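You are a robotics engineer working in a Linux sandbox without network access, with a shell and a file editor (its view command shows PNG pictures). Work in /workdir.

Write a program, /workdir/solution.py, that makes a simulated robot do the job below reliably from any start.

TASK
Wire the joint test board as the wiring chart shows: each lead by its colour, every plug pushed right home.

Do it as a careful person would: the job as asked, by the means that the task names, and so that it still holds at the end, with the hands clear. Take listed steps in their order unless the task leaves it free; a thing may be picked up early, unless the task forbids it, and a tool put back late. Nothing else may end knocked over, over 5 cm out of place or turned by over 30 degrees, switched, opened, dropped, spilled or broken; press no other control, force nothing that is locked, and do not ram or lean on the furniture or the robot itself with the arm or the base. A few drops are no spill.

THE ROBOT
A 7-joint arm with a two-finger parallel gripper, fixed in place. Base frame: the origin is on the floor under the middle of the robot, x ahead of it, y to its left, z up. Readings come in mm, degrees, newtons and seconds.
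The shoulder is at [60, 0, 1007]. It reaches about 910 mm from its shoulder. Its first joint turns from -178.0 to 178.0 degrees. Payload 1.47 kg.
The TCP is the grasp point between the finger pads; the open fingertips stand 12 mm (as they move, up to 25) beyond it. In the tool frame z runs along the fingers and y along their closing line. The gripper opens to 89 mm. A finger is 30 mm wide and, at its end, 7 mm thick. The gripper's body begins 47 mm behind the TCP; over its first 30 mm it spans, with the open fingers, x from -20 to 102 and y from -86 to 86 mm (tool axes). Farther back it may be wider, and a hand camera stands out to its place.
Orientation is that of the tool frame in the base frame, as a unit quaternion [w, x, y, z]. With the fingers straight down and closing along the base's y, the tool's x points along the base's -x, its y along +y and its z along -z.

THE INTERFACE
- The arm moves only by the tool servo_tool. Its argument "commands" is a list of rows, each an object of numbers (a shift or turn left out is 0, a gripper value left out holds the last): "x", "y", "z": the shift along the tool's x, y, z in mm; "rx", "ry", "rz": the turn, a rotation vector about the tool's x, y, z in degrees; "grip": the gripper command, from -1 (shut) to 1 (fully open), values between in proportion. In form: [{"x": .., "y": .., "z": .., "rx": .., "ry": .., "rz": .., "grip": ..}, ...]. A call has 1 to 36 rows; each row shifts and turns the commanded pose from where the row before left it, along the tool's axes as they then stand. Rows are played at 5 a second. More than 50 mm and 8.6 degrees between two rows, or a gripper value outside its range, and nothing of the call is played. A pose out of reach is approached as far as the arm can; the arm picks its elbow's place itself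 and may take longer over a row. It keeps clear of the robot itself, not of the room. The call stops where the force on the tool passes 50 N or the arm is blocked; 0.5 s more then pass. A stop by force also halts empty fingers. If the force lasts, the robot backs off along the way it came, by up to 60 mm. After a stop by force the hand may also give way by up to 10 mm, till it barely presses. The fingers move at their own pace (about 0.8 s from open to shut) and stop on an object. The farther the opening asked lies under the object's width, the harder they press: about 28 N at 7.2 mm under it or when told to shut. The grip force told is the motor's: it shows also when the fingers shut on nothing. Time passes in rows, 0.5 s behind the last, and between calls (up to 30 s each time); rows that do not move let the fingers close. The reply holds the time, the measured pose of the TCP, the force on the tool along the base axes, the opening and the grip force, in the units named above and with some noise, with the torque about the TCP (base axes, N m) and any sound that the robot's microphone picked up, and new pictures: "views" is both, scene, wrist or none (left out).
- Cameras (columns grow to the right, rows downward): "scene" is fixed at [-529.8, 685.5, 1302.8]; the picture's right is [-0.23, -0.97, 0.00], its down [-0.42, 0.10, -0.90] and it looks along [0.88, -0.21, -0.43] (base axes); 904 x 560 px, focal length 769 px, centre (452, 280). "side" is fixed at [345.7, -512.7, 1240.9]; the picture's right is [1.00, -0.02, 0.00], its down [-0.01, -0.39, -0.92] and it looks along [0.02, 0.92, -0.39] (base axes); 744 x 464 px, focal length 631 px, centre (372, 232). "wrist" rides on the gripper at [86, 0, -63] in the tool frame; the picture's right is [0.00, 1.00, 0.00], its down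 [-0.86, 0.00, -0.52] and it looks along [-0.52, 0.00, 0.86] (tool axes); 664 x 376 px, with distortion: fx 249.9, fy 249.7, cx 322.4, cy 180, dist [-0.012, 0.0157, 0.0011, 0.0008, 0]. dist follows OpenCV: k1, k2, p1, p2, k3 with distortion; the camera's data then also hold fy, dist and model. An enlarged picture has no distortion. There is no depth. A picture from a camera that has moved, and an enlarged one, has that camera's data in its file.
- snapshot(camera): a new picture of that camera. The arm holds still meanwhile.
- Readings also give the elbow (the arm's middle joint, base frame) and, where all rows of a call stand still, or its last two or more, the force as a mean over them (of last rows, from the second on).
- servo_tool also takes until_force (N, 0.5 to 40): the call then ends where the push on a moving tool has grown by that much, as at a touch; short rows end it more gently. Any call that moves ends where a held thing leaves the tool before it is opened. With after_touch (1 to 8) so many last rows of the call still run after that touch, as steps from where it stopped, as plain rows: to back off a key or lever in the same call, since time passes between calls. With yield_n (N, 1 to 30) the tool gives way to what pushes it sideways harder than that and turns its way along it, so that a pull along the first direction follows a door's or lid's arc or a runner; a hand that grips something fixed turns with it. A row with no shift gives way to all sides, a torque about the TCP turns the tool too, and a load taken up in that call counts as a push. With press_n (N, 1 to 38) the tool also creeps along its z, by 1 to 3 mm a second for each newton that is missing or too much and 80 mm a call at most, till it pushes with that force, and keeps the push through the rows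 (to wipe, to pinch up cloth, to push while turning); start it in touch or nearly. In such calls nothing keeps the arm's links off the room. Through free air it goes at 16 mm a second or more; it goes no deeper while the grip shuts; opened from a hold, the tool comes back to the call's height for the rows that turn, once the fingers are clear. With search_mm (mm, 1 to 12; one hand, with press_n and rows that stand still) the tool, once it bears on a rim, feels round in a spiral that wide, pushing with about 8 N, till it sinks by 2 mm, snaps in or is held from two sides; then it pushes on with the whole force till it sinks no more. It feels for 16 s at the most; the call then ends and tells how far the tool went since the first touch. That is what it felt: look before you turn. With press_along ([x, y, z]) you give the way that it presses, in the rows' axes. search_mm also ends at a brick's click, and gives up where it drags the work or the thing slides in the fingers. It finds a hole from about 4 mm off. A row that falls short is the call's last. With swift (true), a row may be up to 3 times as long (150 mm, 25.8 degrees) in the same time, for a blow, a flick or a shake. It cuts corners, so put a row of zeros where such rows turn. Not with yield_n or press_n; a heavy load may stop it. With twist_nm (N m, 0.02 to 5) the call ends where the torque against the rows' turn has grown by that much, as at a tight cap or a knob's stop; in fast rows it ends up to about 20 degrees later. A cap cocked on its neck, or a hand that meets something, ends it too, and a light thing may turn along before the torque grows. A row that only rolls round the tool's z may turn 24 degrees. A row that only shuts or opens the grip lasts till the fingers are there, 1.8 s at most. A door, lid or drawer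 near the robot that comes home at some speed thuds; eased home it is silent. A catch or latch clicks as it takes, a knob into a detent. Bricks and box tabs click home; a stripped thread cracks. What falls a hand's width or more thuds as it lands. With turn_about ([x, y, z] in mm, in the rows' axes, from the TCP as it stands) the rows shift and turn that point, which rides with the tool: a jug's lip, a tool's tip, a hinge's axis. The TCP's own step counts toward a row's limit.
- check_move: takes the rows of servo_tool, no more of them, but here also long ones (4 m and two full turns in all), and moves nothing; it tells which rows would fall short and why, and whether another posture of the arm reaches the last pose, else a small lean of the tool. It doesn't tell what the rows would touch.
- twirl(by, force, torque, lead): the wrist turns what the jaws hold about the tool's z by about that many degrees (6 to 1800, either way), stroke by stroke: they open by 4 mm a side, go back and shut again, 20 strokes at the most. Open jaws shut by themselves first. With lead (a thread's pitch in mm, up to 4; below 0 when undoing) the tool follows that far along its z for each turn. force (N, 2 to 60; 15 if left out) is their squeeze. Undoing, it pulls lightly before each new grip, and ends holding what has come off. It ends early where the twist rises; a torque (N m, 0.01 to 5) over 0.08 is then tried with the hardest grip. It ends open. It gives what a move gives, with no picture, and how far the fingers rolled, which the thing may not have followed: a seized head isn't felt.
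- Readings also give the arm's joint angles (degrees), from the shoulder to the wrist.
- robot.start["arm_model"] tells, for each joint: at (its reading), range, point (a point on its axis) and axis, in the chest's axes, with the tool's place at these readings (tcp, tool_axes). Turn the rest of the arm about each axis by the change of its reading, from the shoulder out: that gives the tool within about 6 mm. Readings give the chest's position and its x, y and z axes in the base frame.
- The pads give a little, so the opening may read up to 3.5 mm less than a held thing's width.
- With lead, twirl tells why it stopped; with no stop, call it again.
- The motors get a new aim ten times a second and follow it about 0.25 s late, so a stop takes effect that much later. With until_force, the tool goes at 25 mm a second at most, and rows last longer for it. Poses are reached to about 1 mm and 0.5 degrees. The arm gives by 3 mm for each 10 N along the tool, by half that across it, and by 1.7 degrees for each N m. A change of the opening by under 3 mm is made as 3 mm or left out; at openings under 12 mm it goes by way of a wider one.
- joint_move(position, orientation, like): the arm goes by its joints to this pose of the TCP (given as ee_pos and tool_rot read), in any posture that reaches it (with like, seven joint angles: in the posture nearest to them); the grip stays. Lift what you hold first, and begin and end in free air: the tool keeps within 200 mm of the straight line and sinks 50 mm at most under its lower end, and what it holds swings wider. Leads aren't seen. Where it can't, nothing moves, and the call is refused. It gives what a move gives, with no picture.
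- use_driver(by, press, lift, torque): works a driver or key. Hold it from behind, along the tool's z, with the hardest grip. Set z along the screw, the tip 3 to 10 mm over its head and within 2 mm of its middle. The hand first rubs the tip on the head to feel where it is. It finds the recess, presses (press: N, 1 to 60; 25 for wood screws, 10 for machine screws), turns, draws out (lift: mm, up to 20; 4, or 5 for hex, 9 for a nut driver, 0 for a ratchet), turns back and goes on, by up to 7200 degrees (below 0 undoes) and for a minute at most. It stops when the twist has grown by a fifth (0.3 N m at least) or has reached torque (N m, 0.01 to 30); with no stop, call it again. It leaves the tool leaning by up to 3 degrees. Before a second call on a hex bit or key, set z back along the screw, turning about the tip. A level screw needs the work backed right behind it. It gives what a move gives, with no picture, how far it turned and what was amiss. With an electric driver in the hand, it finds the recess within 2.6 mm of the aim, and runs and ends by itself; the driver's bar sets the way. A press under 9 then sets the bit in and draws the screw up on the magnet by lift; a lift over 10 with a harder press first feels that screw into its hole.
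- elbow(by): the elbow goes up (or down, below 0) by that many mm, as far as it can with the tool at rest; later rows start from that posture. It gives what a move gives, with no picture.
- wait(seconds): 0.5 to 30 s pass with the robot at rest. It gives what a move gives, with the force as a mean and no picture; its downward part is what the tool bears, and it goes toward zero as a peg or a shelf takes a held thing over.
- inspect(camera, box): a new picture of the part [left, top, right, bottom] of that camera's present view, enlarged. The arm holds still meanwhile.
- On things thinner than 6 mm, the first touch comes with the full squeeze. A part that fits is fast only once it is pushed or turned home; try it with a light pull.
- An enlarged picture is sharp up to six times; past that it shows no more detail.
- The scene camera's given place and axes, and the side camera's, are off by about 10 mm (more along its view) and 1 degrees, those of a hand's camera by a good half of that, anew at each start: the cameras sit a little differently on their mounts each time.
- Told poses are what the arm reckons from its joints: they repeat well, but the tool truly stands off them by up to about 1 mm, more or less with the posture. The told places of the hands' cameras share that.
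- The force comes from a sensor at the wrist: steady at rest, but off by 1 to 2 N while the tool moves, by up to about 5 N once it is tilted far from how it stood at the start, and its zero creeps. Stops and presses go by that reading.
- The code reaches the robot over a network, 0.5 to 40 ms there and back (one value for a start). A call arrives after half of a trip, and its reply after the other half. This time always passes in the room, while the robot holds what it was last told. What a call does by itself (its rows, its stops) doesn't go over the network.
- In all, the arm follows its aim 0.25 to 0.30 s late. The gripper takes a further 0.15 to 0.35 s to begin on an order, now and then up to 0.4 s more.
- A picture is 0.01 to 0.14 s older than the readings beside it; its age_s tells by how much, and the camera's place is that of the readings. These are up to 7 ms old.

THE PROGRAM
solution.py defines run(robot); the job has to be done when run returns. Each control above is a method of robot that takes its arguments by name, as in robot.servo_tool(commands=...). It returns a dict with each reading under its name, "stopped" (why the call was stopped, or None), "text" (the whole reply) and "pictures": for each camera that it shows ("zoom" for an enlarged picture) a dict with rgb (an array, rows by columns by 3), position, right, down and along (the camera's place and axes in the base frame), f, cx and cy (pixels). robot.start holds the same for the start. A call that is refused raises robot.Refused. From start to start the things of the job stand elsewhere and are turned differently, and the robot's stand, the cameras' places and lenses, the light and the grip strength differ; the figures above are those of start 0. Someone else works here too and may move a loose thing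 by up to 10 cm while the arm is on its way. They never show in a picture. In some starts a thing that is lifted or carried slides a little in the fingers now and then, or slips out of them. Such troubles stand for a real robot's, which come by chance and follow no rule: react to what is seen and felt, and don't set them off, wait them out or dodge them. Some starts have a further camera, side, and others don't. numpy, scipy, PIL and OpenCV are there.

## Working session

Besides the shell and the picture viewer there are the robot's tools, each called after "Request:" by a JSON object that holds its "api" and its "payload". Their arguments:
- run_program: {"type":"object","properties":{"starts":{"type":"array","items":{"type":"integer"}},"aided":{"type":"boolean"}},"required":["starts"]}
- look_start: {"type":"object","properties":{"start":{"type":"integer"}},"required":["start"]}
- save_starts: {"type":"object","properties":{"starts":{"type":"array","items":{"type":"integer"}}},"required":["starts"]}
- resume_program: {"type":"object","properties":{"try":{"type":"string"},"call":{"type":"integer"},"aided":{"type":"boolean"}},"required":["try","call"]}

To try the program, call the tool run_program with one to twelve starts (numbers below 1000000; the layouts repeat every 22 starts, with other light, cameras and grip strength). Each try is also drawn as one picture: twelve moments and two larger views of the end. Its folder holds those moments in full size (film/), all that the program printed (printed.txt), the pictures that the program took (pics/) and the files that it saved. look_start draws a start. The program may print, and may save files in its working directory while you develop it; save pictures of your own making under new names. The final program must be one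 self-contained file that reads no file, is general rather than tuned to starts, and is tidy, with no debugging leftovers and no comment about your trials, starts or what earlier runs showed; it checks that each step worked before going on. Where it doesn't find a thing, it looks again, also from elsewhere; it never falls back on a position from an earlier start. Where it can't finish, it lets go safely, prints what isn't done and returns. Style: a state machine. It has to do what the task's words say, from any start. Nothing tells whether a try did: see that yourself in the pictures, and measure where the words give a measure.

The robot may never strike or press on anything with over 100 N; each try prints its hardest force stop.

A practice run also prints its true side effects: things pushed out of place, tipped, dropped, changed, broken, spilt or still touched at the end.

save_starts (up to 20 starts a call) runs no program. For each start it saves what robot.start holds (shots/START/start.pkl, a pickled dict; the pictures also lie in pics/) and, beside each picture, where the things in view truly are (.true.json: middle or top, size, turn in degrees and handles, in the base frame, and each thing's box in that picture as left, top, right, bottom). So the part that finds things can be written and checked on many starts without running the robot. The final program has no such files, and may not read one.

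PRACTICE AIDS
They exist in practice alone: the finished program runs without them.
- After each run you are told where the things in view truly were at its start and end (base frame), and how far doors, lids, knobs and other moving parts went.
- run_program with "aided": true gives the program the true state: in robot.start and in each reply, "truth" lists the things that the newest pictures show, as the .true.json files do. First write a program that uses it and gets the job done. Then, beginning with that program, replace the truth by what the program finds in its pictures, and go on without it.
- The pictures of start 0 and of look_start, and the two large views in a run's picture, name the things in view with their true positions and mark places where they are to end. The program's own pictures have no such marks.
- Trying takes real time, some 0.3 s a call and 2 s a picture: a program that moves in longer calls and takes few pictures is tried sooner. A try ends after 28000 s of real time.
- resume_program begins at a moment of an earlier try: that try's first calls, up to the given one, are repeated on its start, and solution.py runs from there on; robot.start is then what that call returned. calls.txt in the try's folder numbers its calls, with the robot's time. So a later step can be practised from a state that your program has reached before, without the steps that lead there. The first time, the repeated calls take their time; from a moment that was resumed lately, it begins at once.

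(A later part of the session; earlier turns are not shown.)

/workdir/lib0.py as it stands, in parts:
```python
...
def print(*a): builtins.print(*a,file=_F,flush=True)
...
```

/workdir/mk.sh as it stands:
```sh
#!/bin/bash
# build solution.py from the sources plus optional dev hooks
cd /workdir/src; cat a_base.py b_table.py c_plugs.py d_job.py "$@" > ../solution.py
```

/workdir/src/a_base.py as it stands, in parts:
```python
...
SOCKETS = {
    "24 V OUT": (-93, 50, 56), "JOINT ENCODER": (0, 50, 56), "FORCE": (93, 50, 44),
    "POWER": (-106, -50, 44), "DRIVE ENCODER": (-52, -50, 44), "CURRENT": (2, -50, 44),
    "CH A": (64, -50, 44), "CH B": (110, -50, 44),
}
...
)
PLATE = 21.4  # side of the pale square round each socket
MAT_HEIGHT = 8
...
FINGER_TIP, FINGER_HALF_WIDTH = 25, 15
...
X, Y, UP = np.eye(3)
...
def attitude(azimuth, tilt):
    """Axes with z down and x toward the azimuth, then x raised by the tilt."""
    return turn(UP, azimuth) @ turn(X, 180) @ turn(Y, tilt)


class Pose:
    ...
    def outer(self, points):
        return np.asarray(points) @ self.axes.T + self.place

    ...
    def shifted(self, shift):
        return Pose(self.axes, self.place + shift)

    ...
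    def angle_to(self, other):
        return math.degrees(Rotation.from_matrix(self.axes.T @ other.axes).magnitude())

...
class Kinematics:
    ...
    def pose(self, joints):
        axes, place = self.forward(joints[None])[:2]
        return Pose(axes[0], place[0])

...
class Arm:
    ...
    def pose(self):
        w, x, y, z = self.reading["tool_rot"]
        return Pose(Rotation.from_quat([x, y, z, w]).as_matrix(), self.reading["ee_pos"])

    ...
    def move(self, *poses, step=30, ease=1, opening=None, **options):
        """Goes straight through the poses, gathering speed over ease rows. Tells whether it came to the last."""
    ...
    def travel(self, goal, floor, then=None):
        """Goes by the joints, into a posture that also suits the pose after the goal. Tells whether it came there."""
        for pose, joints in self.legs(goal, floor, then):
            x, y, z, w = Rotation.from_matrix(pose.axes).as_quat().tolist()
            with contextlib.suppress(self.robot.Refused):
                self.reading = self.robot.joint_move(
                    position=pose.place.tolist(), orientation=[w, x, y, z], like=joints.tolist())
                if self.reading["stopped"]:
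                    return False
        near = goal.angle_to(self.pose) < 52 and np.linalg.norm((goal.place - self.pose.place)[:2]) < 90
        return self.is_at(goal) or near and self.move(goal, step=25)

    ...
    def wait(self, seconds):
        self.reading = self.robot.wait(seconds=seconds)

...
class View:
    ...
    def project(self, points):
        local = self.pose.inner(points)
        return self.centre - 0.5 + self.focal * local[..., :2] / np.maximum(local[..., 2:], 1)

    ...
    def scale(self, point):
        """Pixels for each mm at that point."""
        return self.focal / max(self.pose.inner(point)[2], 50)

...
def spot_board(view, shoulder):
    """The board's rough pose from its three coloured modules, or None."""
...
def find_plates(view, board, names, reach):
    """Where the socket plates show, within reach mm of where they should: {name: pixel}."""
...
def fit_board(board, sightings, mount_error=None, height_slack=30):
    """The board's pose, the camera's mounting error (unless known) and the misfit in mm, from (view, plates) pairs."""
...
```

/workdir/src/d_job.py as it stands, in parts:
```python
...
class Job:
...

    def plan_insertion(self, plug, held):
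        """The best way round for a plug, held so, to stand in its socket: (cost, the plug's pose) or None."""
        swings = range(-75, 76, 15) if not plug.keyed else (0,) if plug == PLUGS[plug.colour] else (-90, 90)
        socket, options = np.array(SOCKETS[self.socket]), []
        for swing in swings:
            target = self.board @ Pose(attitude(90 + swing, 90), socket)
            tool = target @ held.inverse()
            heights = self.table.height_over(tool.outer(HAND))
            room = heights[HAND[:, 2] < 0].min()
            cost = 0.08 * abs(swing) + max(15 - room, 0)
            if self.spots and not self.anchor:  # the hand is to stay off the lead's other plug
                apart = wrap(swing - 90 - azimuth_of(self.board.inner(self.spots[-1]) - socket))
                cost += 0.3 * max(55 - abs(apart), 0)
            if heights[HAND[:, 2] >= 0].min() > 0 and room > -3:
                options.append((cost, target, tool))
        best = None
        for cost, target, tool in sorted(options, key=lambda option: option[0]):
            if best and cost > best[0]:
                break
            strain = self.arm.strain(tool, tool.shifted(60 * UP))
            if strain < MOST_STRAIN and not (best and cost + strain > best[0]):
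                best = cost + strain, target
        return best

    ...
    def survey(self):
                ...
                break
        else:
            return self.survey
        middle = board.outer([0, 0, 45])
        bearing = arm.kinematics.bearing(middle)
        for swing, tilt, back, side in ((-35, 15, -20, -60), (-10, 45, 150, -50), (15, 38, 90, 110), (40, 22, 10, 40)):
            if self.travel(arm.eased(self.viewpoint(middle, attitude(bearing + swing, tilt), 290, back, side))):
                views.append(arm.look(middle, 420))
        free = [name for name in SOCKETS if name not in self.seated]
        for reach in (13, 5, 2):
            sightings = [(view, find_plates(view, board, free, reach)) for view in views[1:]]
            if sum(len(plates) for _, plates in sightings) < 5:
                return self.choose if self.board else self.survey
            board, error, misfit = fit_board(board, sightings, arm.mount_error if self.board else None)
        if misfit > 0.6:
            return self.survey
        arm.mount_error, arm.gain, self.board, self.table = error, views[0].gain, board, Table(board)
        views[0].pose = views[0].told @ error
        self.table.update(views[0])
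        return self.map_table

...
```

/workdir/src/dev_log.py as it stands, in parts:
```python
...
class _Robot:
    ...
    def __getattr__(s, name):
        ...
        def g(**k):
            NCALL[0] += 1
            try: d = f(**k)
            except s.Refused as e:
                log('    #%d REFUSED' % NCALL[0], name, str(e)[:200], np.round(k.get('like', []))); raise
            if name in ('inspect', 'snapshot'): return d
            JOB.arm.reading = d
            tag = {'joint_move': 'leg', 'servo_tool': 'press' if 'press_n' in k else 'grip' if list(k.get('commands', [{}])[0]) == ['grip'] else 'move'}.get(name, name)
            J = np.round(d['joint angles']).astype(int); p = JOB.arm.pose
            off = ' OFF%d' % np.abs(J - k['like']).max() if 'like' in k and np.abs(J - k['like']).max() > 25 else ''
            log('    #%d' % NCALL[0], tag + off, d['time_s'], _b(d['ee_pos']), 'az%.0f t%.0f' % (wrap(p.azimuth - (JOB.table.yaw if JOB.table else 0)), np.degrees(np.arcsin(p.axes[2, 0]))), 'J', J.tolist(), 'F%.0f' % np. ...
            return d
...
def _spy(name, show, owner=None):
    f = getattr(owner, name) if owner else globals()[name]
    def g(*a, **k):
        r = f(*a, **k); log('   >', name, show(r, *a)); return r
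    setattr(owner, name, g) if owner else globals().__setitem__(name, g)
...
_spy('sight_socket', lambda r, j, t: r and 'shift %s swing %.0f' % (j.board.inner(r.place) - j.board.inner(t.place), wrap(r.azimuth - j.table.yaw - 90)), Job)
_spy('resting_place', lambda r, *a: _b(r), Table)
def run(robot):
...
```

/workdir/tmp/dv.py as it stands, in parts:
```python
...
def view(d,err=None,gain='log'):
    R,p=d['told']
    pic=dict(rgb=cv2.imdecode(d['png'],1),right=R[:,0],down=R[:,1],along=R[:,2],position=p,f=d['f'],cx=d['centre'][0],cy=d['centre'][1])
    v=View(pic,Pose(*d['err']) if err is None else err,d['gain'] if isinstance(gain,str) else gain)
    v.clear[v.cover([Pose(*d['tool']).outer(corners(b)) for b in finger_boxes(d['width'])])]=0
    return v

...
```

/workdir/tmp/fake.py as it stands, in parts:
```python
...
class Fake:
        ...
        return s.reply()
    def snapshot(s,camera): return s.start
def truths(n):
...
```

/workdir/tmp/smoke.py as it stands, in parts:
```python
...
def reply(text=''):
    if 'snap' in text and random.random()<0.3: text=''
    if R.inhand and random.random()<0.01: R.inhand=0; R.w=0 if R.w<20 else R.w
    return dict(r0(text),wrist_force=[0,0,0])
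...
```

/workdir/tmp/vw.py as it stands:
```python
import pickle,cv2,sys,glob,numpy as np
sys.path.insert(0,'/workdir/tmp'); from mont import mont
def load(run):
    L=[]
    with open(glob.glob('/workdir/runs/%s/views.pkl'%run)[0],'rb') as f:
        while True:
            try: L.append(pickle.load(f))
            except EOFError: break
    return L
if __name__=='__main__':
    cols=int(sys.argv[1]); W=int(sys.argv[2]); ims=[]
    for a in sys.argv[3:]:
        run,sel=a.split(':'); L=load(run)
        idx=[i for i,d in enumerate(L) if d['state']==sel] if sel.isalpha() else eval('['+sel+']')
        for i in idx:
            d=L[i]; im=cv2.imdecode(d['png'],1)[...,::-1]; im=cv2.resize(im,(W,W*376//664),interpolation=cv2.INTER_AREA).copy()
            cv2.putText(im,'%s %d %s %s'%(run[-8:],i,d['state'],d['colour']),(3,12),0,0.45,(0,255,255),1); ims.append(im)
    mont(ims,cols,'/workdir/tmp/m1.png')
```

View /workdir/tmp/m1.png

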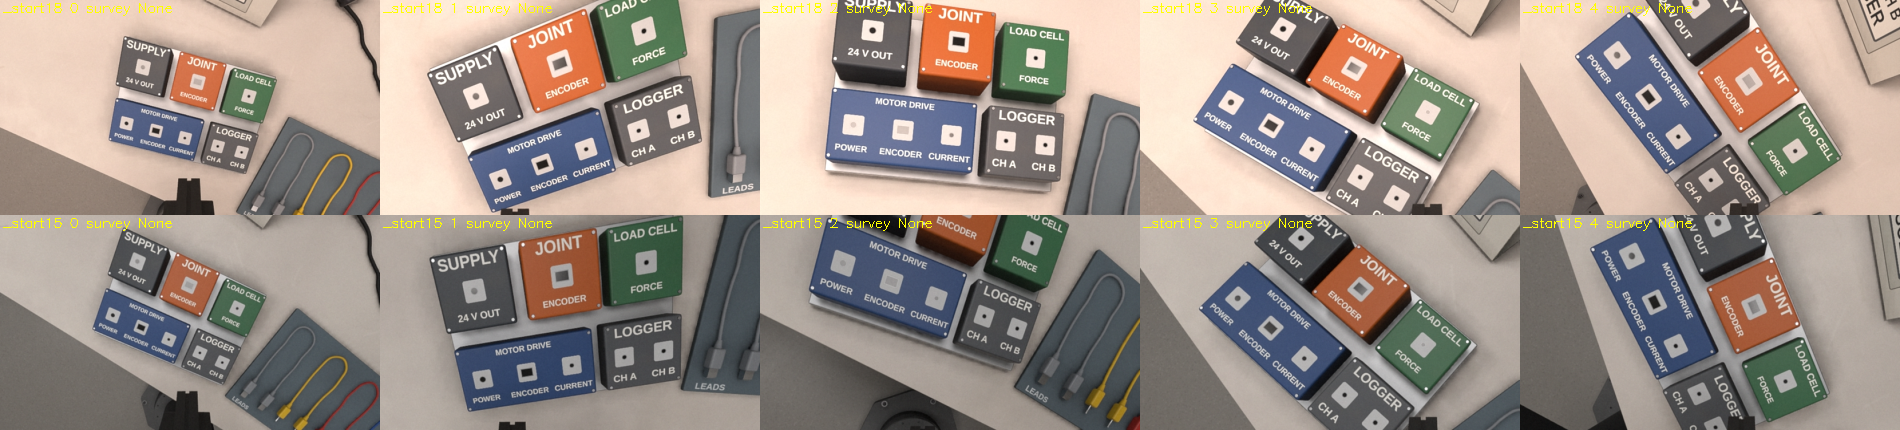

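```bash
cd /workdir/tmp; cat > t20.py <<'E'
from dv import *
for n in (0,2,12,15,18,21):
    L=load('013_start%d'%n); D=[d for d in L if d['state']=='survey']; V=[view(d) for d in D]
    st=pickle.load(open(f'/workdir/shots/{n}/start.pkl','rb')); A=Arm(type('R',(),{'start':st})); b=spot_board(V[0],A.kinematics.shoulder)
    for reach in (13,5,2):
        S=[(v,find_plates(v,b,SOCKETS,reach)) for v in V[1:]]; b,e,m=fit_board(b,S)
    b,e,m=fit_board(b.shifted(UP*(750-b.place[2])),S,None,0.05)
    o=[]
    for (v,P),d in zip(S,D[1:]):
        r=np.array([(v.project(b.outer(SOCKETS[k]))-p)/v.scale(b.place) for k,p in P.items()])
        c=Pose(*d['tool'])@A.mount
        o.append('res%s settle %.2fmm %.2fdeg'%(r.mean(0).round(1),np.linalg.norm(c.place-v.told.place),c.angle_to(v.told)))
    print(n,*o,sep=' | ')
E
python3 t20.py; cut -c1-150 ../runs/013_start18/dbg.txt | head -24
```

```text
0 | res[-0.2 -0.1] settle 1.69mm 0.27deg | res[0.3 0.1] settle 1.25mm 0.19deg | res[-0.2  0.1] settle 0.96mm 0.13deg | res[ 0.1 -0.2] settle 0.74mm 0.12deg
2 | res[-0.1  0.2] settle 1.01mm 0.23deg | res[ 0.3 -0.3] settle 1.11mm 0.19deg | res[-0.3 -0.1] settle 1.19mm 0.21deg | res[0.1 0.1] settle 0.62mm 0.13deg
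12 | res[-0.  -0.1] settle 0.78mm 0.16deg | res[0.  0.1] settle 0.16mm 0.14deg | res[0.1 0. ] settle 0.36mm 0.12deg | res[-0.  -0.1] settle 0.38mm 0.05deg
15 | res[0.  0.1] settle 1.64mm 0.13deg | res[ 0.1 -0.2] settle 1.45mm 0.09deg | res[-0.1  0. ] settle 1.34mm 0.10deg | res[-0.  0.] settle 0.73mm 0.16deg
18 | res[0.6 0.3] settle 1.07mm 0.17deg | res[-0.3 -0.8] settle 0.92mm 0.10deg | res[-0.9 -0.4] settle 0.85mm 0.02deg | res[0.7 1. ] settle 0.53mm 0.13deg
21 | res[0.2 0.1] settle 1.66mm 0.21deg | res[-0.1 -0.4] settle 1.13mm 0.19deg | res[-0.2 -0.2] settle 1.23mm 0.09deg | res[0.1 0.3] settle 0.87mm 0.09deg
## survey None None 0.0
    #2 grip 1.9 [391, 3, 1093] az179 t0 J [82, -56, -46, 119, -37, 103, -138] F0 w 0.0  
    #3 leg 3.9 [349, 196, 1082] az142 t-9 J [81, -43, -29, 132, -30, 78, -80] F0 w 0.0  
    #4 leg 5.6 [306, 389, 1071] az106 t5 J [80, -18, -16, 123, -18, 59, -36] F0 w 0.0  
    #5 leg 7.2 [264, 583, 1060] az71 t20 J [69, 12, 2, 94, 0, 55, 0] F1 w 0.0  
    look 0 750
    #7 leg 9.1 [205, 651, 1001] az36 t15 J [80, 31, 1, 73, -12, 66, 49] F1 w 0.0  
    look 1 420
    #9 leg 10.7 [179, 579, 990] az47 t26 J [82, 9, 1, 109, -25, 44, 52] F0 w 0.0  
    #10 leg 11.9 [153, 508, 979] az61 t34 J [81, -8, 1, 135, -35, 26, 48] F1 w 0.0  
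    look 2 420
    #12 leg 13.6 [229, 506, 986] az69 t28 J [72, -5, 1, 130, -8, 28, 9] F0 w 0.0  
    #13 leg 15.2 [304, 504, 984] az78 t29 J [68, 0, -6, 124, 18, 29, -29] F1 w 0.0  
    #14 leg 16.7 [380, 503, 981] az86 t38 J [61, 6, -7, 119, 45, 28, -66] F1 w 0.0  
    look 3 420
    #16 leg 18.2 [339, 581, 992] az111 t22 J [58, 23, 2, 87, 20, 57, -61] F0 w 0.0  
    look 4 420
board [278.8 630.2 745.3] -33.21 err [ 0.6 -4.1  0.6] [-0.2 -0.2 -0.6]
## map_table None None 18.2
    #18 leg 20.4 [173, -64, 278] az111 t18 J [52, 8, 1, 103, 10, 53, -30] F1 w 0.0  
    #19 leg 21.7 [268, -118, 310] az78 t20 J [48, -4, -3, 113, 0, 50, 0] F1 w 0.0  
```

```bash
cd /workdir && python3 - <<'E'
p='src/a_base.py'; s=open(p).read()
s=s.replace('''        near = goal.angle_to(self.pose) < 52 and np.linalg.norm((goal.place - self.pose.place)[:2]) < 90
''','''        self.wait(0.5)
        near = goal.angle_to(self.pose) < 52 and np.linalg.norm((goal.place - self.pose.place)[:2]) < 90
''')
s=s.replace('''PLATE = 21.4''','''BARE_SPOT = (-79, -50, 44)  # a flat place on top, between two sockets
PLATE = 21.4''')
open(p,'w').write(s)
p='src/d_job.py'; s=open(p).read()
s=s.replace('''        if misfit > 0.6:
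            return self.survey
''','''        if misfit > 0.7:
            return self.survey
        height = self.table.top if self.table else self.feel_height(board)
        if height is not None:
            board = board.shifted((height - board.place[2]) * UP)
            board, error, _ = fit_board(board, sightings, known_error, height_slack=0.1)
''')
s=s.replace('''        free = [name for name in SOCKETS if name not in self.seated]
        for reach in (13, 5, 2):''','''        free = [name for name in SOCKETS if name not in self.seated]
        known_error = arm.mount_error if self.board else None
        for reach in (13, 5, 2):''')
s=s.replace("fit_board(board, sightings, arm.mount_error if self.board else None)","fit_board(board, sightings, known_error)")
s=s.replace('''    def plan_insertion(self''','''    def feel_height(self, board):
        """The table's height, by a light touch on the board; None if that is not felt where it should be."""
        arm = self.arm
        touch = board @ Pose(attitude(90, 0), BARE_SPOT + FINGER_TIP * UP)
        if not self.travel(touch.shifted(12 * UP), height=0):
            return None
        arm.move(touch.shifted(-9 * UP), step=1.2, until_force=5)
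        stopped, rise = arm.reading["stopped"], arm.pose.place[2] - touch.place[2]
        arm.move(touch.shifted(50 * UP), step=15)
        return board.place[2] + rise if stopped and abs(rise) < 7 else None

    def plan_insertion(self''')
open(p,'w').write(s)
p='src/dev_log.py'; s=open(p).read()
s=s.replace("_spy('resting_place'","_spy('feel_height', lambda r, j, b: '%s seen %.1f' % (r, b.place[2]), Job)\n_spy('resting_place'")
s=s.replace("            if name in ('inspect', 'snapshot'): return d\n","            if name in ('inspect', 'snapshot', 'wait'): return d\n")
open(p,'w').write(s)
p='tmp/fake.py'; s=open(p).read()
s=s.replace("    def snapshot(s","    def wait(s,seconds): s.t+=seconds; return s.reply()\n    def snapshot(s")
open(p,'w').write(s)
E
./mk.sh dev_log.py; cd tmp; (SEED=2 N=2 timeout 500 python3 smoke.py 2>&1 | tail -8 | cut -c1-600; grep -A14 Traceback /tmp/dbg.txt | tail -8; grep -c unplug /tmp/dbg.txt; grep feel /tmp/dbg.txt)
```

```text
t 592.299999999996 survey:None@27 put_down:grey@198 check:blue@505 check:None@527 check:grey@587
0
   > feel_height None seen 750.0
```

Request:
{"api": "run_program", "payload": {"starts": [0,2,12,15,18,21], "aided": true}}

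```text
start 0: the program ran to its end; ended at 474 s after 386 calls; force stops 0; side effects: none; picture: runs/014_start0/film.png
truly, at the start (base frame, mm): red lead middle [560.0, 231.0, 761.0]; red plug middle [474.0, 182.0, 765.0], turned -46.0 degrees; red plug middle [508.0, 147.0, 765.0], turned -46.0 degrees; grey lead middle [430.0, 367.0, 761.0]; grey plug middle [343.0, 316.0, 765.0], turned -46.0 degrees; grey plug middle [376.0, 282.0, 765.0], turned -46.0 degrees; yellow lead middle [495.0, 299.0, 761.0]; yellow plug middle [408.0, 248.0, 765.0], turned -46.0 degrees; yellow plug middle [441.0, 214.0, 765.0], turned -46.0 degrees; blue lead middle [625.0, 164.0, 761.0]; blue plug middle [538.0, 113.0, 765.0], turned -46.0 degrees; blue plug middle [571.0, 78.0, 765.0], turned -46.0 degrees; kitting board middle [505.0, 244.0, 754.0], turned -46.0 degrees
truly, at the end (base frame, mm): red lead middle [190.0, 491.0, 843.0]; red plug middle [115.0, 502.0, 807.0], turned -47.0 degrees; red plug middle [172.0, 397.0, 766.0], turned -13.0 degrees; grey lead middle [430.0, 367.0, 761.0]; grey plug middle [343.0, 316.0, 765.0], turned -46.0 degrees; grey plug middle [376.0, 282.0, 765.0], turned -46.0 degrees; yellow lead middle [495.0, 299.0, 761.0]; yellow plug middle [408.0, 248.0, 765.0], turned -46.0 degrees; yellow plug middle [441.0, 214.0, 765.0], turned -46.0 degrees; blue lead middle [625.0, 164.0, 761.0]; blue plug middle [538.0, 113.0, 765.0], turned -46.0 degrees; blue plug middle [571.0, 78.0, 765.0], turned -46.0 degrees; joint test board middle [232.0, 514.0, 777.0], turned -19.0 degrees; kitting board middle [505.0, 244.0, 754.0], turned -46.0 degrees
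truly, parts that move: test lamp switch turns from -7 (shut) to 7 (open) degrees: 7 at the start, 7 to 7 on the way, 7 at the end
Not done: no red plug is home in 24 V OUT.
Not done: no grey plug is home in DRIVE ENCODER.
Not done: no grey plug is home in JOINT ENCODER.
Not done: no yellow plug is home in CURRENT.
Not done: no yellow plug is home in CH A.
Not done: no blue plug is home in CH B.
Not done: no blue plug is home in FORCE.
t 474.0 survey:None@32 put_down:red@148 survey:red@166 put_down:red@213 survey:red@232 put_down:red@279 survey:red@298 put_down:red@344 survey:red@363 put_down:red@408 survey:red@426 put_down:red@471 survey:red@471

start 2: the program ran to its end; ended at 2096 s after 1423 calls; force stops 1, the hardest at 50 N; side effects: jb red lead a on the floor; jb red lead b on the floor; picture: runs/014_start2/film.png
truly, at the start (base frame, mm): red lead middle [675.0, 293.0, 761.0]; red plug middle [591.0, 242.0, 765.0], turned -44.0 degrees; red plug middle [625.0, 208.0, 765.0], turned -44.0 degrees; grey lead middle [541.0, 425.0, 761.0]; grey plug middle [456.0, 372.0, 765.0], turned -44.0 degrees; grey plug middle [490.0, 338.0, 765.0], turned -44.0 degrees; yellow lead middle [608.0, 359.0, 761.0]; yellow plug middle [522.0, 306.0, 765.0], turned -44.0 degrees; yellow plug middle [557.0, 272.0, 765.0], turned -44.0 degrees; blue lead middle [743.0, 228.0, 761.0]; blue plug middle [657.0, 174.0, 765.0], turned -44.0 degrees; blue plug middle [691.0, 141.0, 765.0], turned -44.0 degrees; joint test board middle [346.0, 564.0, 777.0], turned -42.0 degrees; kitting board middle [620.0, 304.0, 754.0], turned -44.0 degrees
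truly, at the end (base frame, mm): red lead middle [99.0, 415.0, 5.0]; red plug middle [143.0, 433.0, 11.0], turned 38.0 degrees; red plug middle [126.0, 491.0, 7.0], turned 105.0 degrees; grey lead middle [529.0, 415.0, 761.0]; grey plug middle [479.0, 330.0, 765.0], turned -21.0 degrees; grey plug middle [496.0, 324.0, 765.0], turned -34.0 degrees; yellow lead middle [590.0, 373.0, 761.0]; yellow plug middle [512.0, 309.0, 765.0], turned -40.0 degrees; yellow plug middle [530.0, 301.0, 765.0], turned -55.0 degrees; blue lead middle [461.0, 497.0, 810.0]; blue plug middle [397.0, 452.0, 805.0], turned -71.0 degrees; blue plug middle [493.0, 397.0, 768.0], turned -8.0 degrees; joint test board middle [346.0, 563.0, 777.0], turned -41.0 degrees; wiring chart middle [432.0, 889.0, 883.0], turned -50.0 degrees
truly, parts that move: test lamp switch turns from -7 (shut) to 7 (open) degrees: 7 at the start, 7 to 7 on the way, 7 at the end
Not done: no red plug is home in POWER.
Not done: no red plug is home in 24 V OUT.
Not done: no grey plug is home in DRIVE ENCODER.
Not done: no grey plug is home in JOINT ENCODER.
Not done: no yellow plug is home in CURRENT.
Not done: no yellow plug is home in CH A.
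Not done: no blue plug is home in FORCE.
t 2095.8 survey:None@34 put_down:red@180 survey:red@204 pick:red@237 unplug:red@268 unplug:red@366 pick:red@439 unplug:red@469 unplug:red@548 dropped:red@622 pick:grey@685 pick:grey@705 pick:grey@728 pick:grey@776 pick:grey@811 pick:grey@835 pick:grey@862 pick:grey@897 pick:grey@940 pick:grey@968 pick:grey@996 pick:grey@1026 pick:yellow@1076 pick:yellow@1104 pick:yellow@1153 pick:yellow@1239 pick:yellow@1267 pick:yellow@1296 pick:yellow@1349 pick:yellow@1375 put_down:blue@1447 survey:blue@1472 put_down:blue@1615 pick:blue@1703 pick:blue@1723 pick:blue@1746 unplug:blue@1794 pick:blue@1861 put_down:blue@1903 survey:blue@1924 pick:blue@1952 put_down:blue@1995 survey:blue@2018 put_down:blue@2064 survey:blue@2085

start 12: the program ran to its end; ended at 940 s after 629 calls; force stops 0; side effects: none; picture: runs/014_start12/film.png
truly, at the start (base frame, mm): red lead middle [459.0, 278.0, 761.0]; red plug middle [375.0, 225.0, 765.0], turned -44.0 degrees; red plug middle [409.0, 192.0, 765.0], turned -44.0 degrees; grey lead middle [324.0, 408.0, 761.0]; grey plug middle [238.0, 355.0, 765.0], turned -44.0 degrees; grey plug middle [273.0, 321.0, 765.0], turned -44.0 degrees; yellow lead middle [391.0, 343.0, 761.0]; yellow plug middle [306.0, 289.0, 765.0], turned -44.0 degrees; yellow plug middle [340.0, 256.0, 765.0], turned -44.0 degrees; blue lead middle [527.0, 213.0, 761.0]; blue plug middle [441.0, 159.0, 765.0], turned -44.0 degrees; blue plug middle [476.0, 125.0, 765.0], turned -44.0 degrees; kitting board middle [404.0, 288.0, 754.0], turned -44.0 degrees; violet test lamp cord middle [544.0, 428.0, 756.0]; violet test lamp plug middle [672.0, 233.0, 825.0], turned -135.0 degrees; tracker power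 switch middle [598.0, 598.0, 800.0], turned to -7.0 degrees (shut -7.0, open 7.0)
truly, at the end (base frame, mm): red lead middle [90.0, 676.0, 829.0]; red plug middle [29.0, 666.0, 808.0], turned -68.0 degrees; red plug middle [127.0, 691.0, 820.0], turned -68.0 degrees; grey lead middle [112.0, 652.0, 863.0]; grey plug middle [161.0, 605.0, 817.0], turned -69.0 degrees; grey plug middle [50.0, 616.0, 805.0], turned -69.0 degrees; yellow lead middle [109.0, 576.0, 842.0]; yellow plug middle [70.0, 565.0, 805.0], turned -38.0 degrees; yellow plug middle [93.0, 508.0, 805.0], turned 21.0 degrees; blue lead middle [476.0, 252.0, 764.0]; blue plug middle [435.0, 152.0, 769.0], turned 2.0 degrees; blue plug middle [531.0, 162.0, 765.0], turned 7.0 degrees; violet test lamp plug middle [672.0, 233.0, 825.0], turned -135.0 degrees; kitting board middle [398.0, 293.0, 754.0], turned -44.0 degrees; marker tracker plug middle [753.0, 315.0, 825.0], turned -135.0 degrees; violet test lamp cord middle [544.0, 428.0, 756.0]
truly, parts that move: tracker power switch turns from -7 (shut) to 7 (open) degrees: -7 at the start, -7 to -7 on the way, -7 at the end; test lamp switch turns from -7 (shut) to 7 (open) degrees: 7 at the start, 7 to 7 on the way, 7 at the end
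Not done: no blue plug is home in CH B.
Not done: no blue plug is home in FORCE.
t 940.4 survey:None@36 put_down:red@165 survey:red@188 put_down:red@238 survey:red@261 pick:red@289 put_down:grey@489 survey:grey@512 put_down:grey@565 survey:grey@587 put_down:blue@840 survey:blue@863 put_down:blue@936 survey:blue@936

start 15: the program ran to its end; ended at 1246 s after 789 calls; force stops 0; side effects: none; picture: runs/014_start15/film.png
truly, at the start (base frame, mm): red lead middle [465.0, 231.0, 761.0]; red plug middle [378.0, 185.0, 765.0], turned -48.0 degrees; red plug middle [410.0, 149.0, 765.0], turned -48.0 degrees; grey lead middle [339.0, 371.0, 761.0]; grey plug middle [251.0, 323.0, 765.0], turned -48.0 degrees; grey plug middle [283.0, 288.0, 765.0], turned -48.0 degrees; yellow lead middle [402.0, 301.0, 761.0]; yellow plug middle [313.0, 253.0, 765.0], turned -48.0 degrees; yellow plug middle [346.0, 218.0, 765.0], turned -48.0 degrees; blue lead middle [529.0, 162.0, 761.0]; blue plug middle [439.0, 114.0, 765.0], turned -48.0 degrees; blue plug middle [472.0, 78.0, 765.0], turned -48.0 degrees; joint test board middle [139.0, 498.0, 777.0], turned -35.0 degrees; kitting board middle [411.0, 246.0, 754.0], turned -48.0 degrees
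truly, at the end (base frame, mm): red lead middle [49.0, 571.0, 901.0]; red plug middle [23.0, 516.0, 807.0], turned -33.0 degrees; red plug middle [91.0, 591.0, 819.0], turned -4.0 degrees; grey lead middle [107.0, 538.0, 889.0]; grey plug middle [167.0, 538.0, 817.0], turned -35.0 degrees; grey plug middle [68.0, 485.0, 805.0], turned -35.0 degrees; yellow lead middle [198.0, 527.0, 815.0]; yellow plug middle [113.0, 455.0, 805.0], turned -52.0 degrees; yellow plug middle [337.0, 555.0, 758.0], turned 101.0 degrees; blue lead middle [242.0, 462.0, 829.0]; blue plug middle [295.0, 407.0, 758.0], turned -65.0 degrees; blue plug middle [202.0, 393.0, 805.0], turned -153.0 degrees; joint test board middle [139.0, 497.0, 777.0], turned -35.0 degrees; kitting board middle [424.0, 233.0, 754.0], turned -45.0 degrees; test lamp switch middle [514.0, 641.0, 779.0], turned to 7.0 degrees (shut -7.0, open 7.0); violet test lamp cord middle [579.0, 393.0, 756.0]
truly, parts that move: test lamp switch turns from -7 (shut) to 7 (open) degrees: 7 at the start, 7 to 7 on the way, 7 at the end
Not done: no blue plug is home in FORCE.
t 1245.8 survey:None@33 unplug:red@150 put_down:red@204 survey:red@226 pick:red@318 put_down:blue@672 survey:blue@694 put_down:blue@768 survey:blue@790 put_down:blue@892 put_down:blue@1050 survey:blue@1073 put_down:blue@1128 survey:blue@1149 pick:blue@1171 pick:blue@1194 put_down:blue@1242 survey:blue@1242

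start 18: the program ran to its end; ended at 481 s after 392 calls; force stops 0; side effects: none; picture: runs/014_start18/film.png
truly, at the start (base frame, mm): red lead middle [574.0, 331.0, 761.0]; red plug middle [491.0, 277.0, 765.0], turned -43.0 degrees; red plug middle [526.0, 245.0, 765.0], turned -43.0 degrees; grey lead middle [437.0, 460.0, 761.0]; grey plug middle [353.0, 405.0, 765.0], turned -43.0 degrees; grey plug middle [388.0, 372.0, 765.0], turned -43.0 degrees; yellow lead middle [505.0, 395.0, 761.0]; yellow plug middle [421.0, 340.0, 765.0], turned -43.0 degrees; yellow plug middle [456.0, 307.0, 765.0], turned -43.0 degrees; blue lead middle [643.0, 266.0, 761.0]; blue plug middle [558.0, 211.0, 765.0], turned -43.0 degrees; blue plug middle [593.0, 178.0, 765.0], turned -43.0 degrees
truly, at the end (base frame, mm): red lead middle [231.0, 622.0, 840.0]; red plug middle [162.0, 645.0, 807.0], turned -50.0 degrees; red plug middle [191.0, 532.0, 766.0], turned -23.0 degrees; grey lead middle [434.0, 463.0, 761.0]; grey plug middle [349.0, 409.0, 765.0], turned -44.0 degrees; grey plug middle [384.0, 376.0, 765.0], turned -44.0 degrees; yellow lead middle [502.0, 398.0, 761.0]; yellow plug middle [418.0, 343.0, 765.0], turned -43.0 degrees; yellow plug middle [453.0, 310.0, 765.0], turned -43.0 degrees; blue lead middle [639.0, 269.0, 761.0]; blue plug middle [554.0, 214.0, 765.0], turned -43.0 degrees; blue plug middle [589.0, 181.0, 765.0], turned -43.0 degrees; joint test board middle [278.0, 630.0, 777.0], turned -33.0 degrees; kitting board middle [515.0, 344.0, 754.0], turned -43.0 degrees
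truly, parts that move: test lamp switch turns from -7 (shut) to 7 (open) degrees: 7 at the start, 7 to 7 on the way, 7 at the end
Not done: no red plug is home in 24 V OUT.
Not done: no grey plug is home in DRIVE ENCODER.
Not done: no grey plug is home in JOINT ENCODER.
Not done: no yellow plug is home in CURRENT.
Not done: no yellow plug is home in CH A.
Not done: no blue plug is home in CH B.
Not done: no blue plug is home in FORCE.
t 481.3 survey:None@33 put_down:red@148 survey:red@170 put_down:red@216 survey:red@236 put_down:red@281 survey:red@301 put_down:red@344 survey:red@364 put_down:red@411 survey:red@431 put_down:red@478 survey:red@478

start 21: the program ran to its end; ended at 530 s after 413 calls; force stops 0; side effects: none; picture: runs/014_start21/film.png
truly, at the start (base frame, mm): red lead middle [511.0, 303.0, 761.0]; red plug middle [421.0, 263.0, 765.0], turned -52.0 degrees; red plug middle [451.0, 225.0, 765.0], turned -52.0 degrees; grey lead middle [395.0, 451.0, 761.0]; grey plug middle [304.0, 410.0, 765.0], turned -52.0 degrees; grey plug middle [333.0, 372.0, 765.0], turned -52.0 degrees; yellow lead middle [453.0, 377.0, 761.0]; yellow plug middle [361.0, 335.0, 765.0], turned -52.0 degrees; yellow plug middle [391.0, 298.0, 765.0], turned -52.0 degrees; blue lead middle [570.0, 229.0, 761.0]; blue plug middle [477.0, 188.0, 765.0], turned -52.0 degrees; blue plug middle [507.0, 150.0, 765.0], turned -52.0 degrees; kitting board middle [458.0, 321.0, 754.0], turned -52.0 degrees; joint test board middle [215.0, 662.0, 777.0], turned -55.0 degrees
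truly, at the end (base frame, mm): red lead middle [166.0, 675.0, 844.0]; red plug middle [113.0, 719.0, 807.0], turned -71.0 degrees; red plug middle [91.0, 623.0, 767.0], turned -56.0 degrees; grey lead middle [395.0, 451.0, 761.0]; grey plug middle [304.0, 410.0, 765.0], turned -52.0 degrees; grey plug middle [333.0, 372.0, 765.0], turned -52.0 degrees; yellow lead middle [453.0, 377.0, 761.0]; yellow plug middle [361.0, 335.0, 765.0], turned -52.0 degrees; yellow plug middle [391.0, 298.0, 765.0], turned -52.0 degrees; blue lead middle [570.0, 229.0, 761.0]; blue plug middle [477.0, 188.0, 765.0], turned -52.0 degrees; blue plug middle [507.0, 150.0, 765.0], turned -52.0 degrees; joint test board middle [215.0, 662.0, 777.0], turned -55.0 degrees
truly, parts that move: test lamp switch turns from -7 (shut) to 7 (open) degrees: 7 at the start, 7 to 7 on the way, 7 at the end
Not done: no red plug is home in 24 V OUT.
Not done: no grey plug is home in DRIVE ENCODER.
Not done: no grey plug is home in JOINT ENCODER.
Not done: no yellow plug is home in CURRENT.
Not done: no yellow plug is home in CH A.
Not done: no blue plug is home in CH B.
Not done: no blue plug is home in FORCE.
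t 530.4 survey:None@32 put_down:red@150 survey:red@172 put_down:red@224 survey:red@245 put_down:red@298 survey:red@322 put_down:red@376 survey:red@398 put_down:red@452 survey:red@475 put_down:red@526 survey:red@526
```

```bash
cd /workdir; grep -h "feel_height" runs/014_start*/dbg.txt | cut -c1-60 | tr '\n' ';'; echo; awk '/## choose/{c++} c>=1 && c<=2' runs/014_start0/dbg.txt | cut -c1-200 | head -95
```

```text
   > feel_height 748.7 seen 750.2;   > feel_height 748.3 seen 750.0;   > feel_height 748.4 seen 749.0;   > feel_height 747.2 seen 746.5;   > feel_height 748.2 seen 748.9;   > feel_height 748.3 seen 748.6;
## choose None None 36.4
## find red POWER 36.4
    #31 leg 37.7 [227, -169, 230] az45 t20 J [40, -20, 2, 142, -8, 40, 22] F0 w 0.0  [([338, -234, 16], -46.0, 90), ([382, -256, 16], -46.0, 90)]
    look 6 520
    #34 leg 40.4 [381, -326, 230] az45 t20 J [9, -20, -1, 142, 9, 40, -23] F1 w 0.0  [([338, -234, 16], -46.0, 90), ([382, -256, 16], -46.0, 90)]
    look 7 520
   > find_plugs ['0.97 [337, -236, 16] az63 lean1 roll0', '0.97 [379, -258, 16] az63 lean0 roll-4']
   > plan_grasp cost 4 w14 [337, -236, 16] az63 lean1 roll0 theta 28 depth 1.5
   > plan_grasp cost 14 w14 [379, -258, 16] az63 lean0 roll-4 theta 28 depth -1.5
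## pick red POWER 41.4
    #37 grip 45.6 [383, -327, 230] az45 t20 J [9, -20, -1, 142, 9, 39, -23] F0 w 32.0  [([338, -234, 16], -46.0, 90), ([382, -256, 16], -46.0, 90)]
    #38 leg 47.6 [354, -201, 234] az63 t-27 J [28, 25, 2, 80, -8, 101, -14] F1 w 32.0  [([338, -234, 16], -46.0, 90), ([382, -256, 16], -46.0, 90)]
    #40 move 50.5 [353, -201, 82] az63 t-27 J [27, 33, 2, 94, -8, 80, -11] F1 w 32.0  [([338, -234, 16], -46.0, 90), ([382, -256, 16], -46.0, 90)]
    look 8 120
   > fit_nearby alone 0.91 [336, -238, 16] az63 lean-1 roll-0 | joint [337, -236, 16] az63 lean-0 roll-0
   > plan_grasp cost 4 w14 [337, -236, 16] az63 lean-0 roll-0 theta 28 depth 1.5
   > look_closer True views 3
    #42 move 52.5 [349, -213, 53] az63 t-28 J [26, 34, 2, 97, -9, 76, -12] F1 w 32.0  [([338, -234, 16], -46.0, 90), ([382, -256, 16], -46.0, 90)]
    look 9 120
   > fit_nearby alone 0.87 [336, -238, 15] az63 lean-1 roll0 | joint [337, -236, 16] az63 lean-0 roll0
   > plan_grasp cost 5 w14 [337, -236, 16] az63 lean-0 roll0 theta 28 depth -0.0
   > look_closer True views 4
    #44 move 54.8 [344, -221, 39] az63 t-28 J [26, 34, 2, 99, -9, 74, -11] F1 w 32.0  [([338, -234, 16], -46.0, 90), ([382, -256, 16], -46.0, 90)]
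    #45 grip 56.2 [344, -221, 39] az63 t-29 J [26, 34, 2, 99, -9, 74, -11] F1 w 14.0  [([338, -234, 16], -46.0, 90), ([382, -256, 16], -46.0, 90)]
## lay_tail red POWER 56.2
   > resting_place [22, -154, 0]
    #46 move 64.2 [345, -206, 217] az63 t-15 J [24, 13, 4, 100, -5, 82, -15] F1 w 14.0  [([342, -213, 192], -46.0, 76), ([391, -262, 21], 58.0, 66)]
    #47 move 70.9 [345, -191, 370] az63 t-0 J [23, 3, 4, 89, 0, 89, -17] F1 w 14.0  [([344, -193, 344], -46.0, 62), ([387, -146, 70], 108.0, 6)]
    #48 move 75.2 [-44, -114, 370] az-30 t0 J [37, -11, 36, 101, 6, 87, 121] F0 w 14.0  [([-46, -113, 343], -139.0, 68), ([59, -153, 68], 27.0, 8)]
    #49 move 80.4 [-76, -75, 190] az-30 t15 J [45, 14, 45, 107, -20, 75, 147] F0 w 14.0  [([-71, -78, 163], -139.0, 53), ([25, -164, 17], -8.0, 51)]
## carry red POWER 80.4
    #50 leg 81.9 [-77, -84, 158] az12 t44 J [78, 9, 24, 126, -57, 68, 149] F1 w 14.0  [([-60, -75, 139], -97.0, 26), ([17, -167, 18], -15.0, 48)]
    #51 leg 83.5 [-79, -93, 126] az60 t62 J [76, 1, 23, 148, -102, 50, 145] F1 w 14.0  [([-67, -73, 111], -50.0, 6), ([16, -154, 16], 1.0, 64)]
    look 10 240
    #54 leg 85.9 [-157, -47, 125] az60 t62 J [103, 13, 4, 132, -93, 54, 140] F2 w 14.0  [([-145, -27, 111], -50.0, 6), ([-1, -136, 16], 8.0, 54)]
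    look 11 240
   > sight_socket shift [0.9 1.5 0. ] swing -30
## insert red POWER 86.9
    #57 move 88.5 [-117, -69, 96] az60 t62 J [100, 12, 3, 140, -100, 53, 148] F1 w 14.0  [([-105, -49, 82], -50.0, 6), ([-4, -132, 17], 1.0, 50)]
    look 12 76
   > fit_held 0.98 theta 21 from 28 tip moved [-0.9 -0.5 -2.1]
    #59 move 91.5 [-117, -71, 81] az60 t69 J [103, 18, 4, 140, -104, 62, 156] F2 w 14.0  [([-105, -50, 70], -50.0, 1), ([-5, -132, 17], -1.0, 51)]
    #60 press 103.4 [-117, -73, 68] az62 t73 J [103, 22, 5, 141, -110, 68, 162] F2 w 14.0 ['the tool went since the first touch: [-0.3, -2.3, -8.2]', 'heard: snap', 'stopped in row 4: it sank and bear
    #61 grip 104.6 [-117, -73, 68] az62 t73 J [103, 22, 5, 141, -110, 68, 162] F1 w 32.0  [([-106, -51, 58], -47.0, 4), ([-5, -132, 17], -3.0, 51)]
    #62 move 107.2 [-158, -152, 113] az63 t73 J [70, 15, 54, 149, -98, 81, 156] F1 w 32.0 ["out of reach, approached as far as the arm can: row 7 (row 7: the arm would meet the robot's body; short by 
## choose red POWER 107.2
## find red 24 V OUT 107.2
    #63 REFUSED joint_move it found no way there; nothing moved [ 67. -20.  54. 149. -77.  58. 134.]
    #64 REFUSED joint_move it found no way there; nothing moved [ 86.  -5.  36. 134. -57.  83.  99.]
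    #65 leg 109.7 [-113, -191, 242] az66 t25 J [89, -16, 21, 134, -34, 73, 68] F0 w 32.0  [([-106, -51, 58], -47.0, 4), ([-5, -132, 17], -3.0, 51)]
    #66 leg 111.2 [-91, -210, 230] az88 t20 J [93, -40, -2, 155, -12, 47, 30] F1 w 32.0  [([-106, -51, 58], -47.0, 4), ([-5, -132, 17], -3.0, 51)]
    look 13 320
    #69 leg 113.6 [19, -215, 234] az88 t18 J [68, -44, 0, 157, 0, 49, 0] F1 w 32.0  [([-106, -51, 58], -47.0, 4), ([-5, -132, 17], -3.0, 51)]
    #70 leg 114.9 [130, -218, 230] az88 t20 J [46, -40, 0, 155, 11, 46, -29] F1 w 32.0  [([-106, -51, 58], -47.0, 4), ([-5, -132, 17], -3.0, 51)]
    look 14 320
   > find_plugs ['0.91 [-7, -134, 14] az92 lean38 roll-27']
   > plan_grasp cost 8 w14 [-7, -134, 14] az92 lean38 roll-27 theta 28 depth 6.0
## pick red 24 V OUT 115.9
    #73 grip 117.3 [130, -218, 230] az88 t20 J [46, -40, 0, 155, 10, 46, -28] F1 w 32.0  [([-106, -51, 58], -47.0, 4), ([-5, -132, 17], -3.0, 51)]
    #74 leg 118.6 [21, -135, 239] az110 t13 J [55, -14, 1, 130, 27, 66, -44] F1 w 32.0  [([-106, -51, 58], -47.0, 4), ([-5, -132, 17], -3.0, 51)]
    #76 move 121.5 [20, -135, 82] az110 t13 J [56, 2, 3, 141, 38, 42, -58] F1 w 32.0  [([-106, -51, 58], -47.0, 4), ([-5, -132, 17], -3.0, 51)]
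    look 15 120
   > fit_nearby alone 0.83 [-7, -135, 13] az93 lean38 roll-23 | joint [-7, -135, 14] az92 lean38 roll-24
   > plan_grasp cost 8 w14 [-7, -135, 14] az92 lean38 roll-24 theta 28 depth 6.0
   > look_closer True views 3
    #78 move 123.4 [6, -132, 53] az108 t12 J [58, 6, 6, 143, 42, 34, -58] F0 w 32.0  [([-106, -51, 58], -47.0, 4), ([-5, -132, 17], -3.0, 51)]
    look 16 120
   > fit_nearby alone 0.81 [-7, -136, 13] az93 lean38 roll-20 | joint [-7, -135, 14] az93 lean38 roll-23
   > plan_grasp cost 7 w14 [-7, -135, 14] az93 lean38 roll-23 theta 28 depth 6.0
   > look_closer True views 4
    #80 move 125.5 [0, -131, 36] az107 t12 J [59, 8, 7, 143, 42, 30, -58] F0 w 32.0  [([-106, -51, 58], -47.0, 4), ([-5, -132, 17], -3.0, 51)]
    #81 grip 126.8 [0, -131, 36] az107 t12 J [59, 8, 7, 143, 42, 30, -58] F0 w 14.0  [([-106, -51, 58], -47.0, 4), ([-6, -133, 17], -2.0, 50)]
## carry red 24 V OUT 126.8
    #82 move 128.2 [0, -131, 72] az107 t12 J [59, 2, 6, 143, 38, 36, -52] F0 w 14.0  [([-106, -51, 58], -47.0, 4), ([-6, -133, 52], -2.0, 50)]
    #83 leg 129.2 [0, -131, 139] az107 t12 J [57, -7, 6, 141, 32, 46, -45] F0 w 14.0  [([-106, -51, 58], -47.0, 4), ([-6, -133, 119], -2.0, 50)]
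    #84 leg 130.7 [-24, -31, 139] az127 t36 J [57, 8, 6, 129, 62, 43, -87] F1 w 14.0  [([-106, -51, 58], -47.0, 4), ([-33, -27, 122], 17.0, 28)]
    #85 leg 132.4 [-49, 70, 138] az135 t62 J [64, 22, 2, 118, 100, 43, -134] F1 w 14.0  [([-106, -51, 58], -47.0, 4), ([-59, 81, 124], 25.0, 1)]
    look 17 240
    #88 leg 134.4 [-113, 5, 138] az135 t62 J [72, 12, 2, 131, 112, 39, -141] F1 w 14.0  [([-106, -51, 58], -47.0, 4), ([-124, 16, 125], 25.0, 1)]
    look 18 240
   > sight_socket None
## put_down red 24 V OUT 135.4
    #91 leg 137.3 [-56, -63, 139] az128 t37 J [68, 2, -1, 137, 67, 41, -89] F1 w 14.0  [([-106, -51, 58], -47.0, 3), ([-66, -59, 122], 19.0, 27)]
    #92 leg 138.9 [0, -131, 138] az107 t12 J [64, -7, -1, 141, 30, 46, -44] F1 w 14.0  [([-106, -51, 58], -47.0, 3), ([-6, -133, 119], -2.0, 50)]
    #94 move 141.0 [0, -131, 71] az107 t12 J [64, 3, 1, 143, 37, 36, -52] F0 w 14.0  [([-106, -51, 58], -47.0, 3), ([-5, -132, 51], -2.0, 50)]
    #95 move 142.2 [-1, -131, 72] az107 t12 J [64, 2, 1, 143, 37, 36, -52] F0 w 14.0  [([-106, -51, 58], -47.0, 3), ([-6, -133, 53], -2.0, 50)]
    #96 move 144.2 [-1, -130, 37] az108 t12 J [64, 8, 2, 143, 44, 31, -59] F1 w 14.0  [([-106, -51, 58], -47.0, 3), ([-6, -132, 18], -2.0, 50)]
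    #97 grip 145.3 [-1, -130, 37] az108 t12 J [64, 8, 2, 143, 44, 31, -59] F1 w 32.0  [([-106, -51, 58], -47.0, 3), ([-7, -132, 17], -4.0, 50)]
    #98 move 147.5 [35, -144, 151] az107 t12 J [58, -9, -1, 141, 29, 50, -48] F0 w 32.0  [([-106, -51, 58], -47.0, 3), ([-7, -132, 17], -4.0, 50)]
## survey red 24 V OUT 147.5
    #100 grip 148.9 [35, -143, 151] az108 t12 J [58, -9, -1, 141, 29, 50, -48] F0 w 0.0  [([-106, -51, 58], -47.0, 3), ([-7, -132, 17], -4.0, 50)]
    #101 leg 150.0 [34, -143, 239] az108 t12 J [57, -16, -1, 133, 24, 64, -42] F1 w 0.0  [([-106, -51, 58], -47.0, 3), ([-7, -132, 17], -4.0, 50)]
    #102 leg 151.5 [-14, -74, 312] az93 t20 J [75, -17, -2, 126, 0, 52, 0] F1 w 0.0  [([-106, -51, 58], -47.0, 3), ([-7, -132, 17], -4.0, 50)]
    look 19 750
    #105 leg 154.4 [-77, -6, 252] az56 t15 J [75, 5, 9, 108, -14, 57, 54] F0 w 0.0  [([-106, -51, 58], -47.0, 3), ([-7, -132, 17], -4.0, 50)]
```

```bash
cd /workdir/tmp; python3 vw.py 3 600 014_start0:10,11,17,18,9,16
```

```text
(no output)
```

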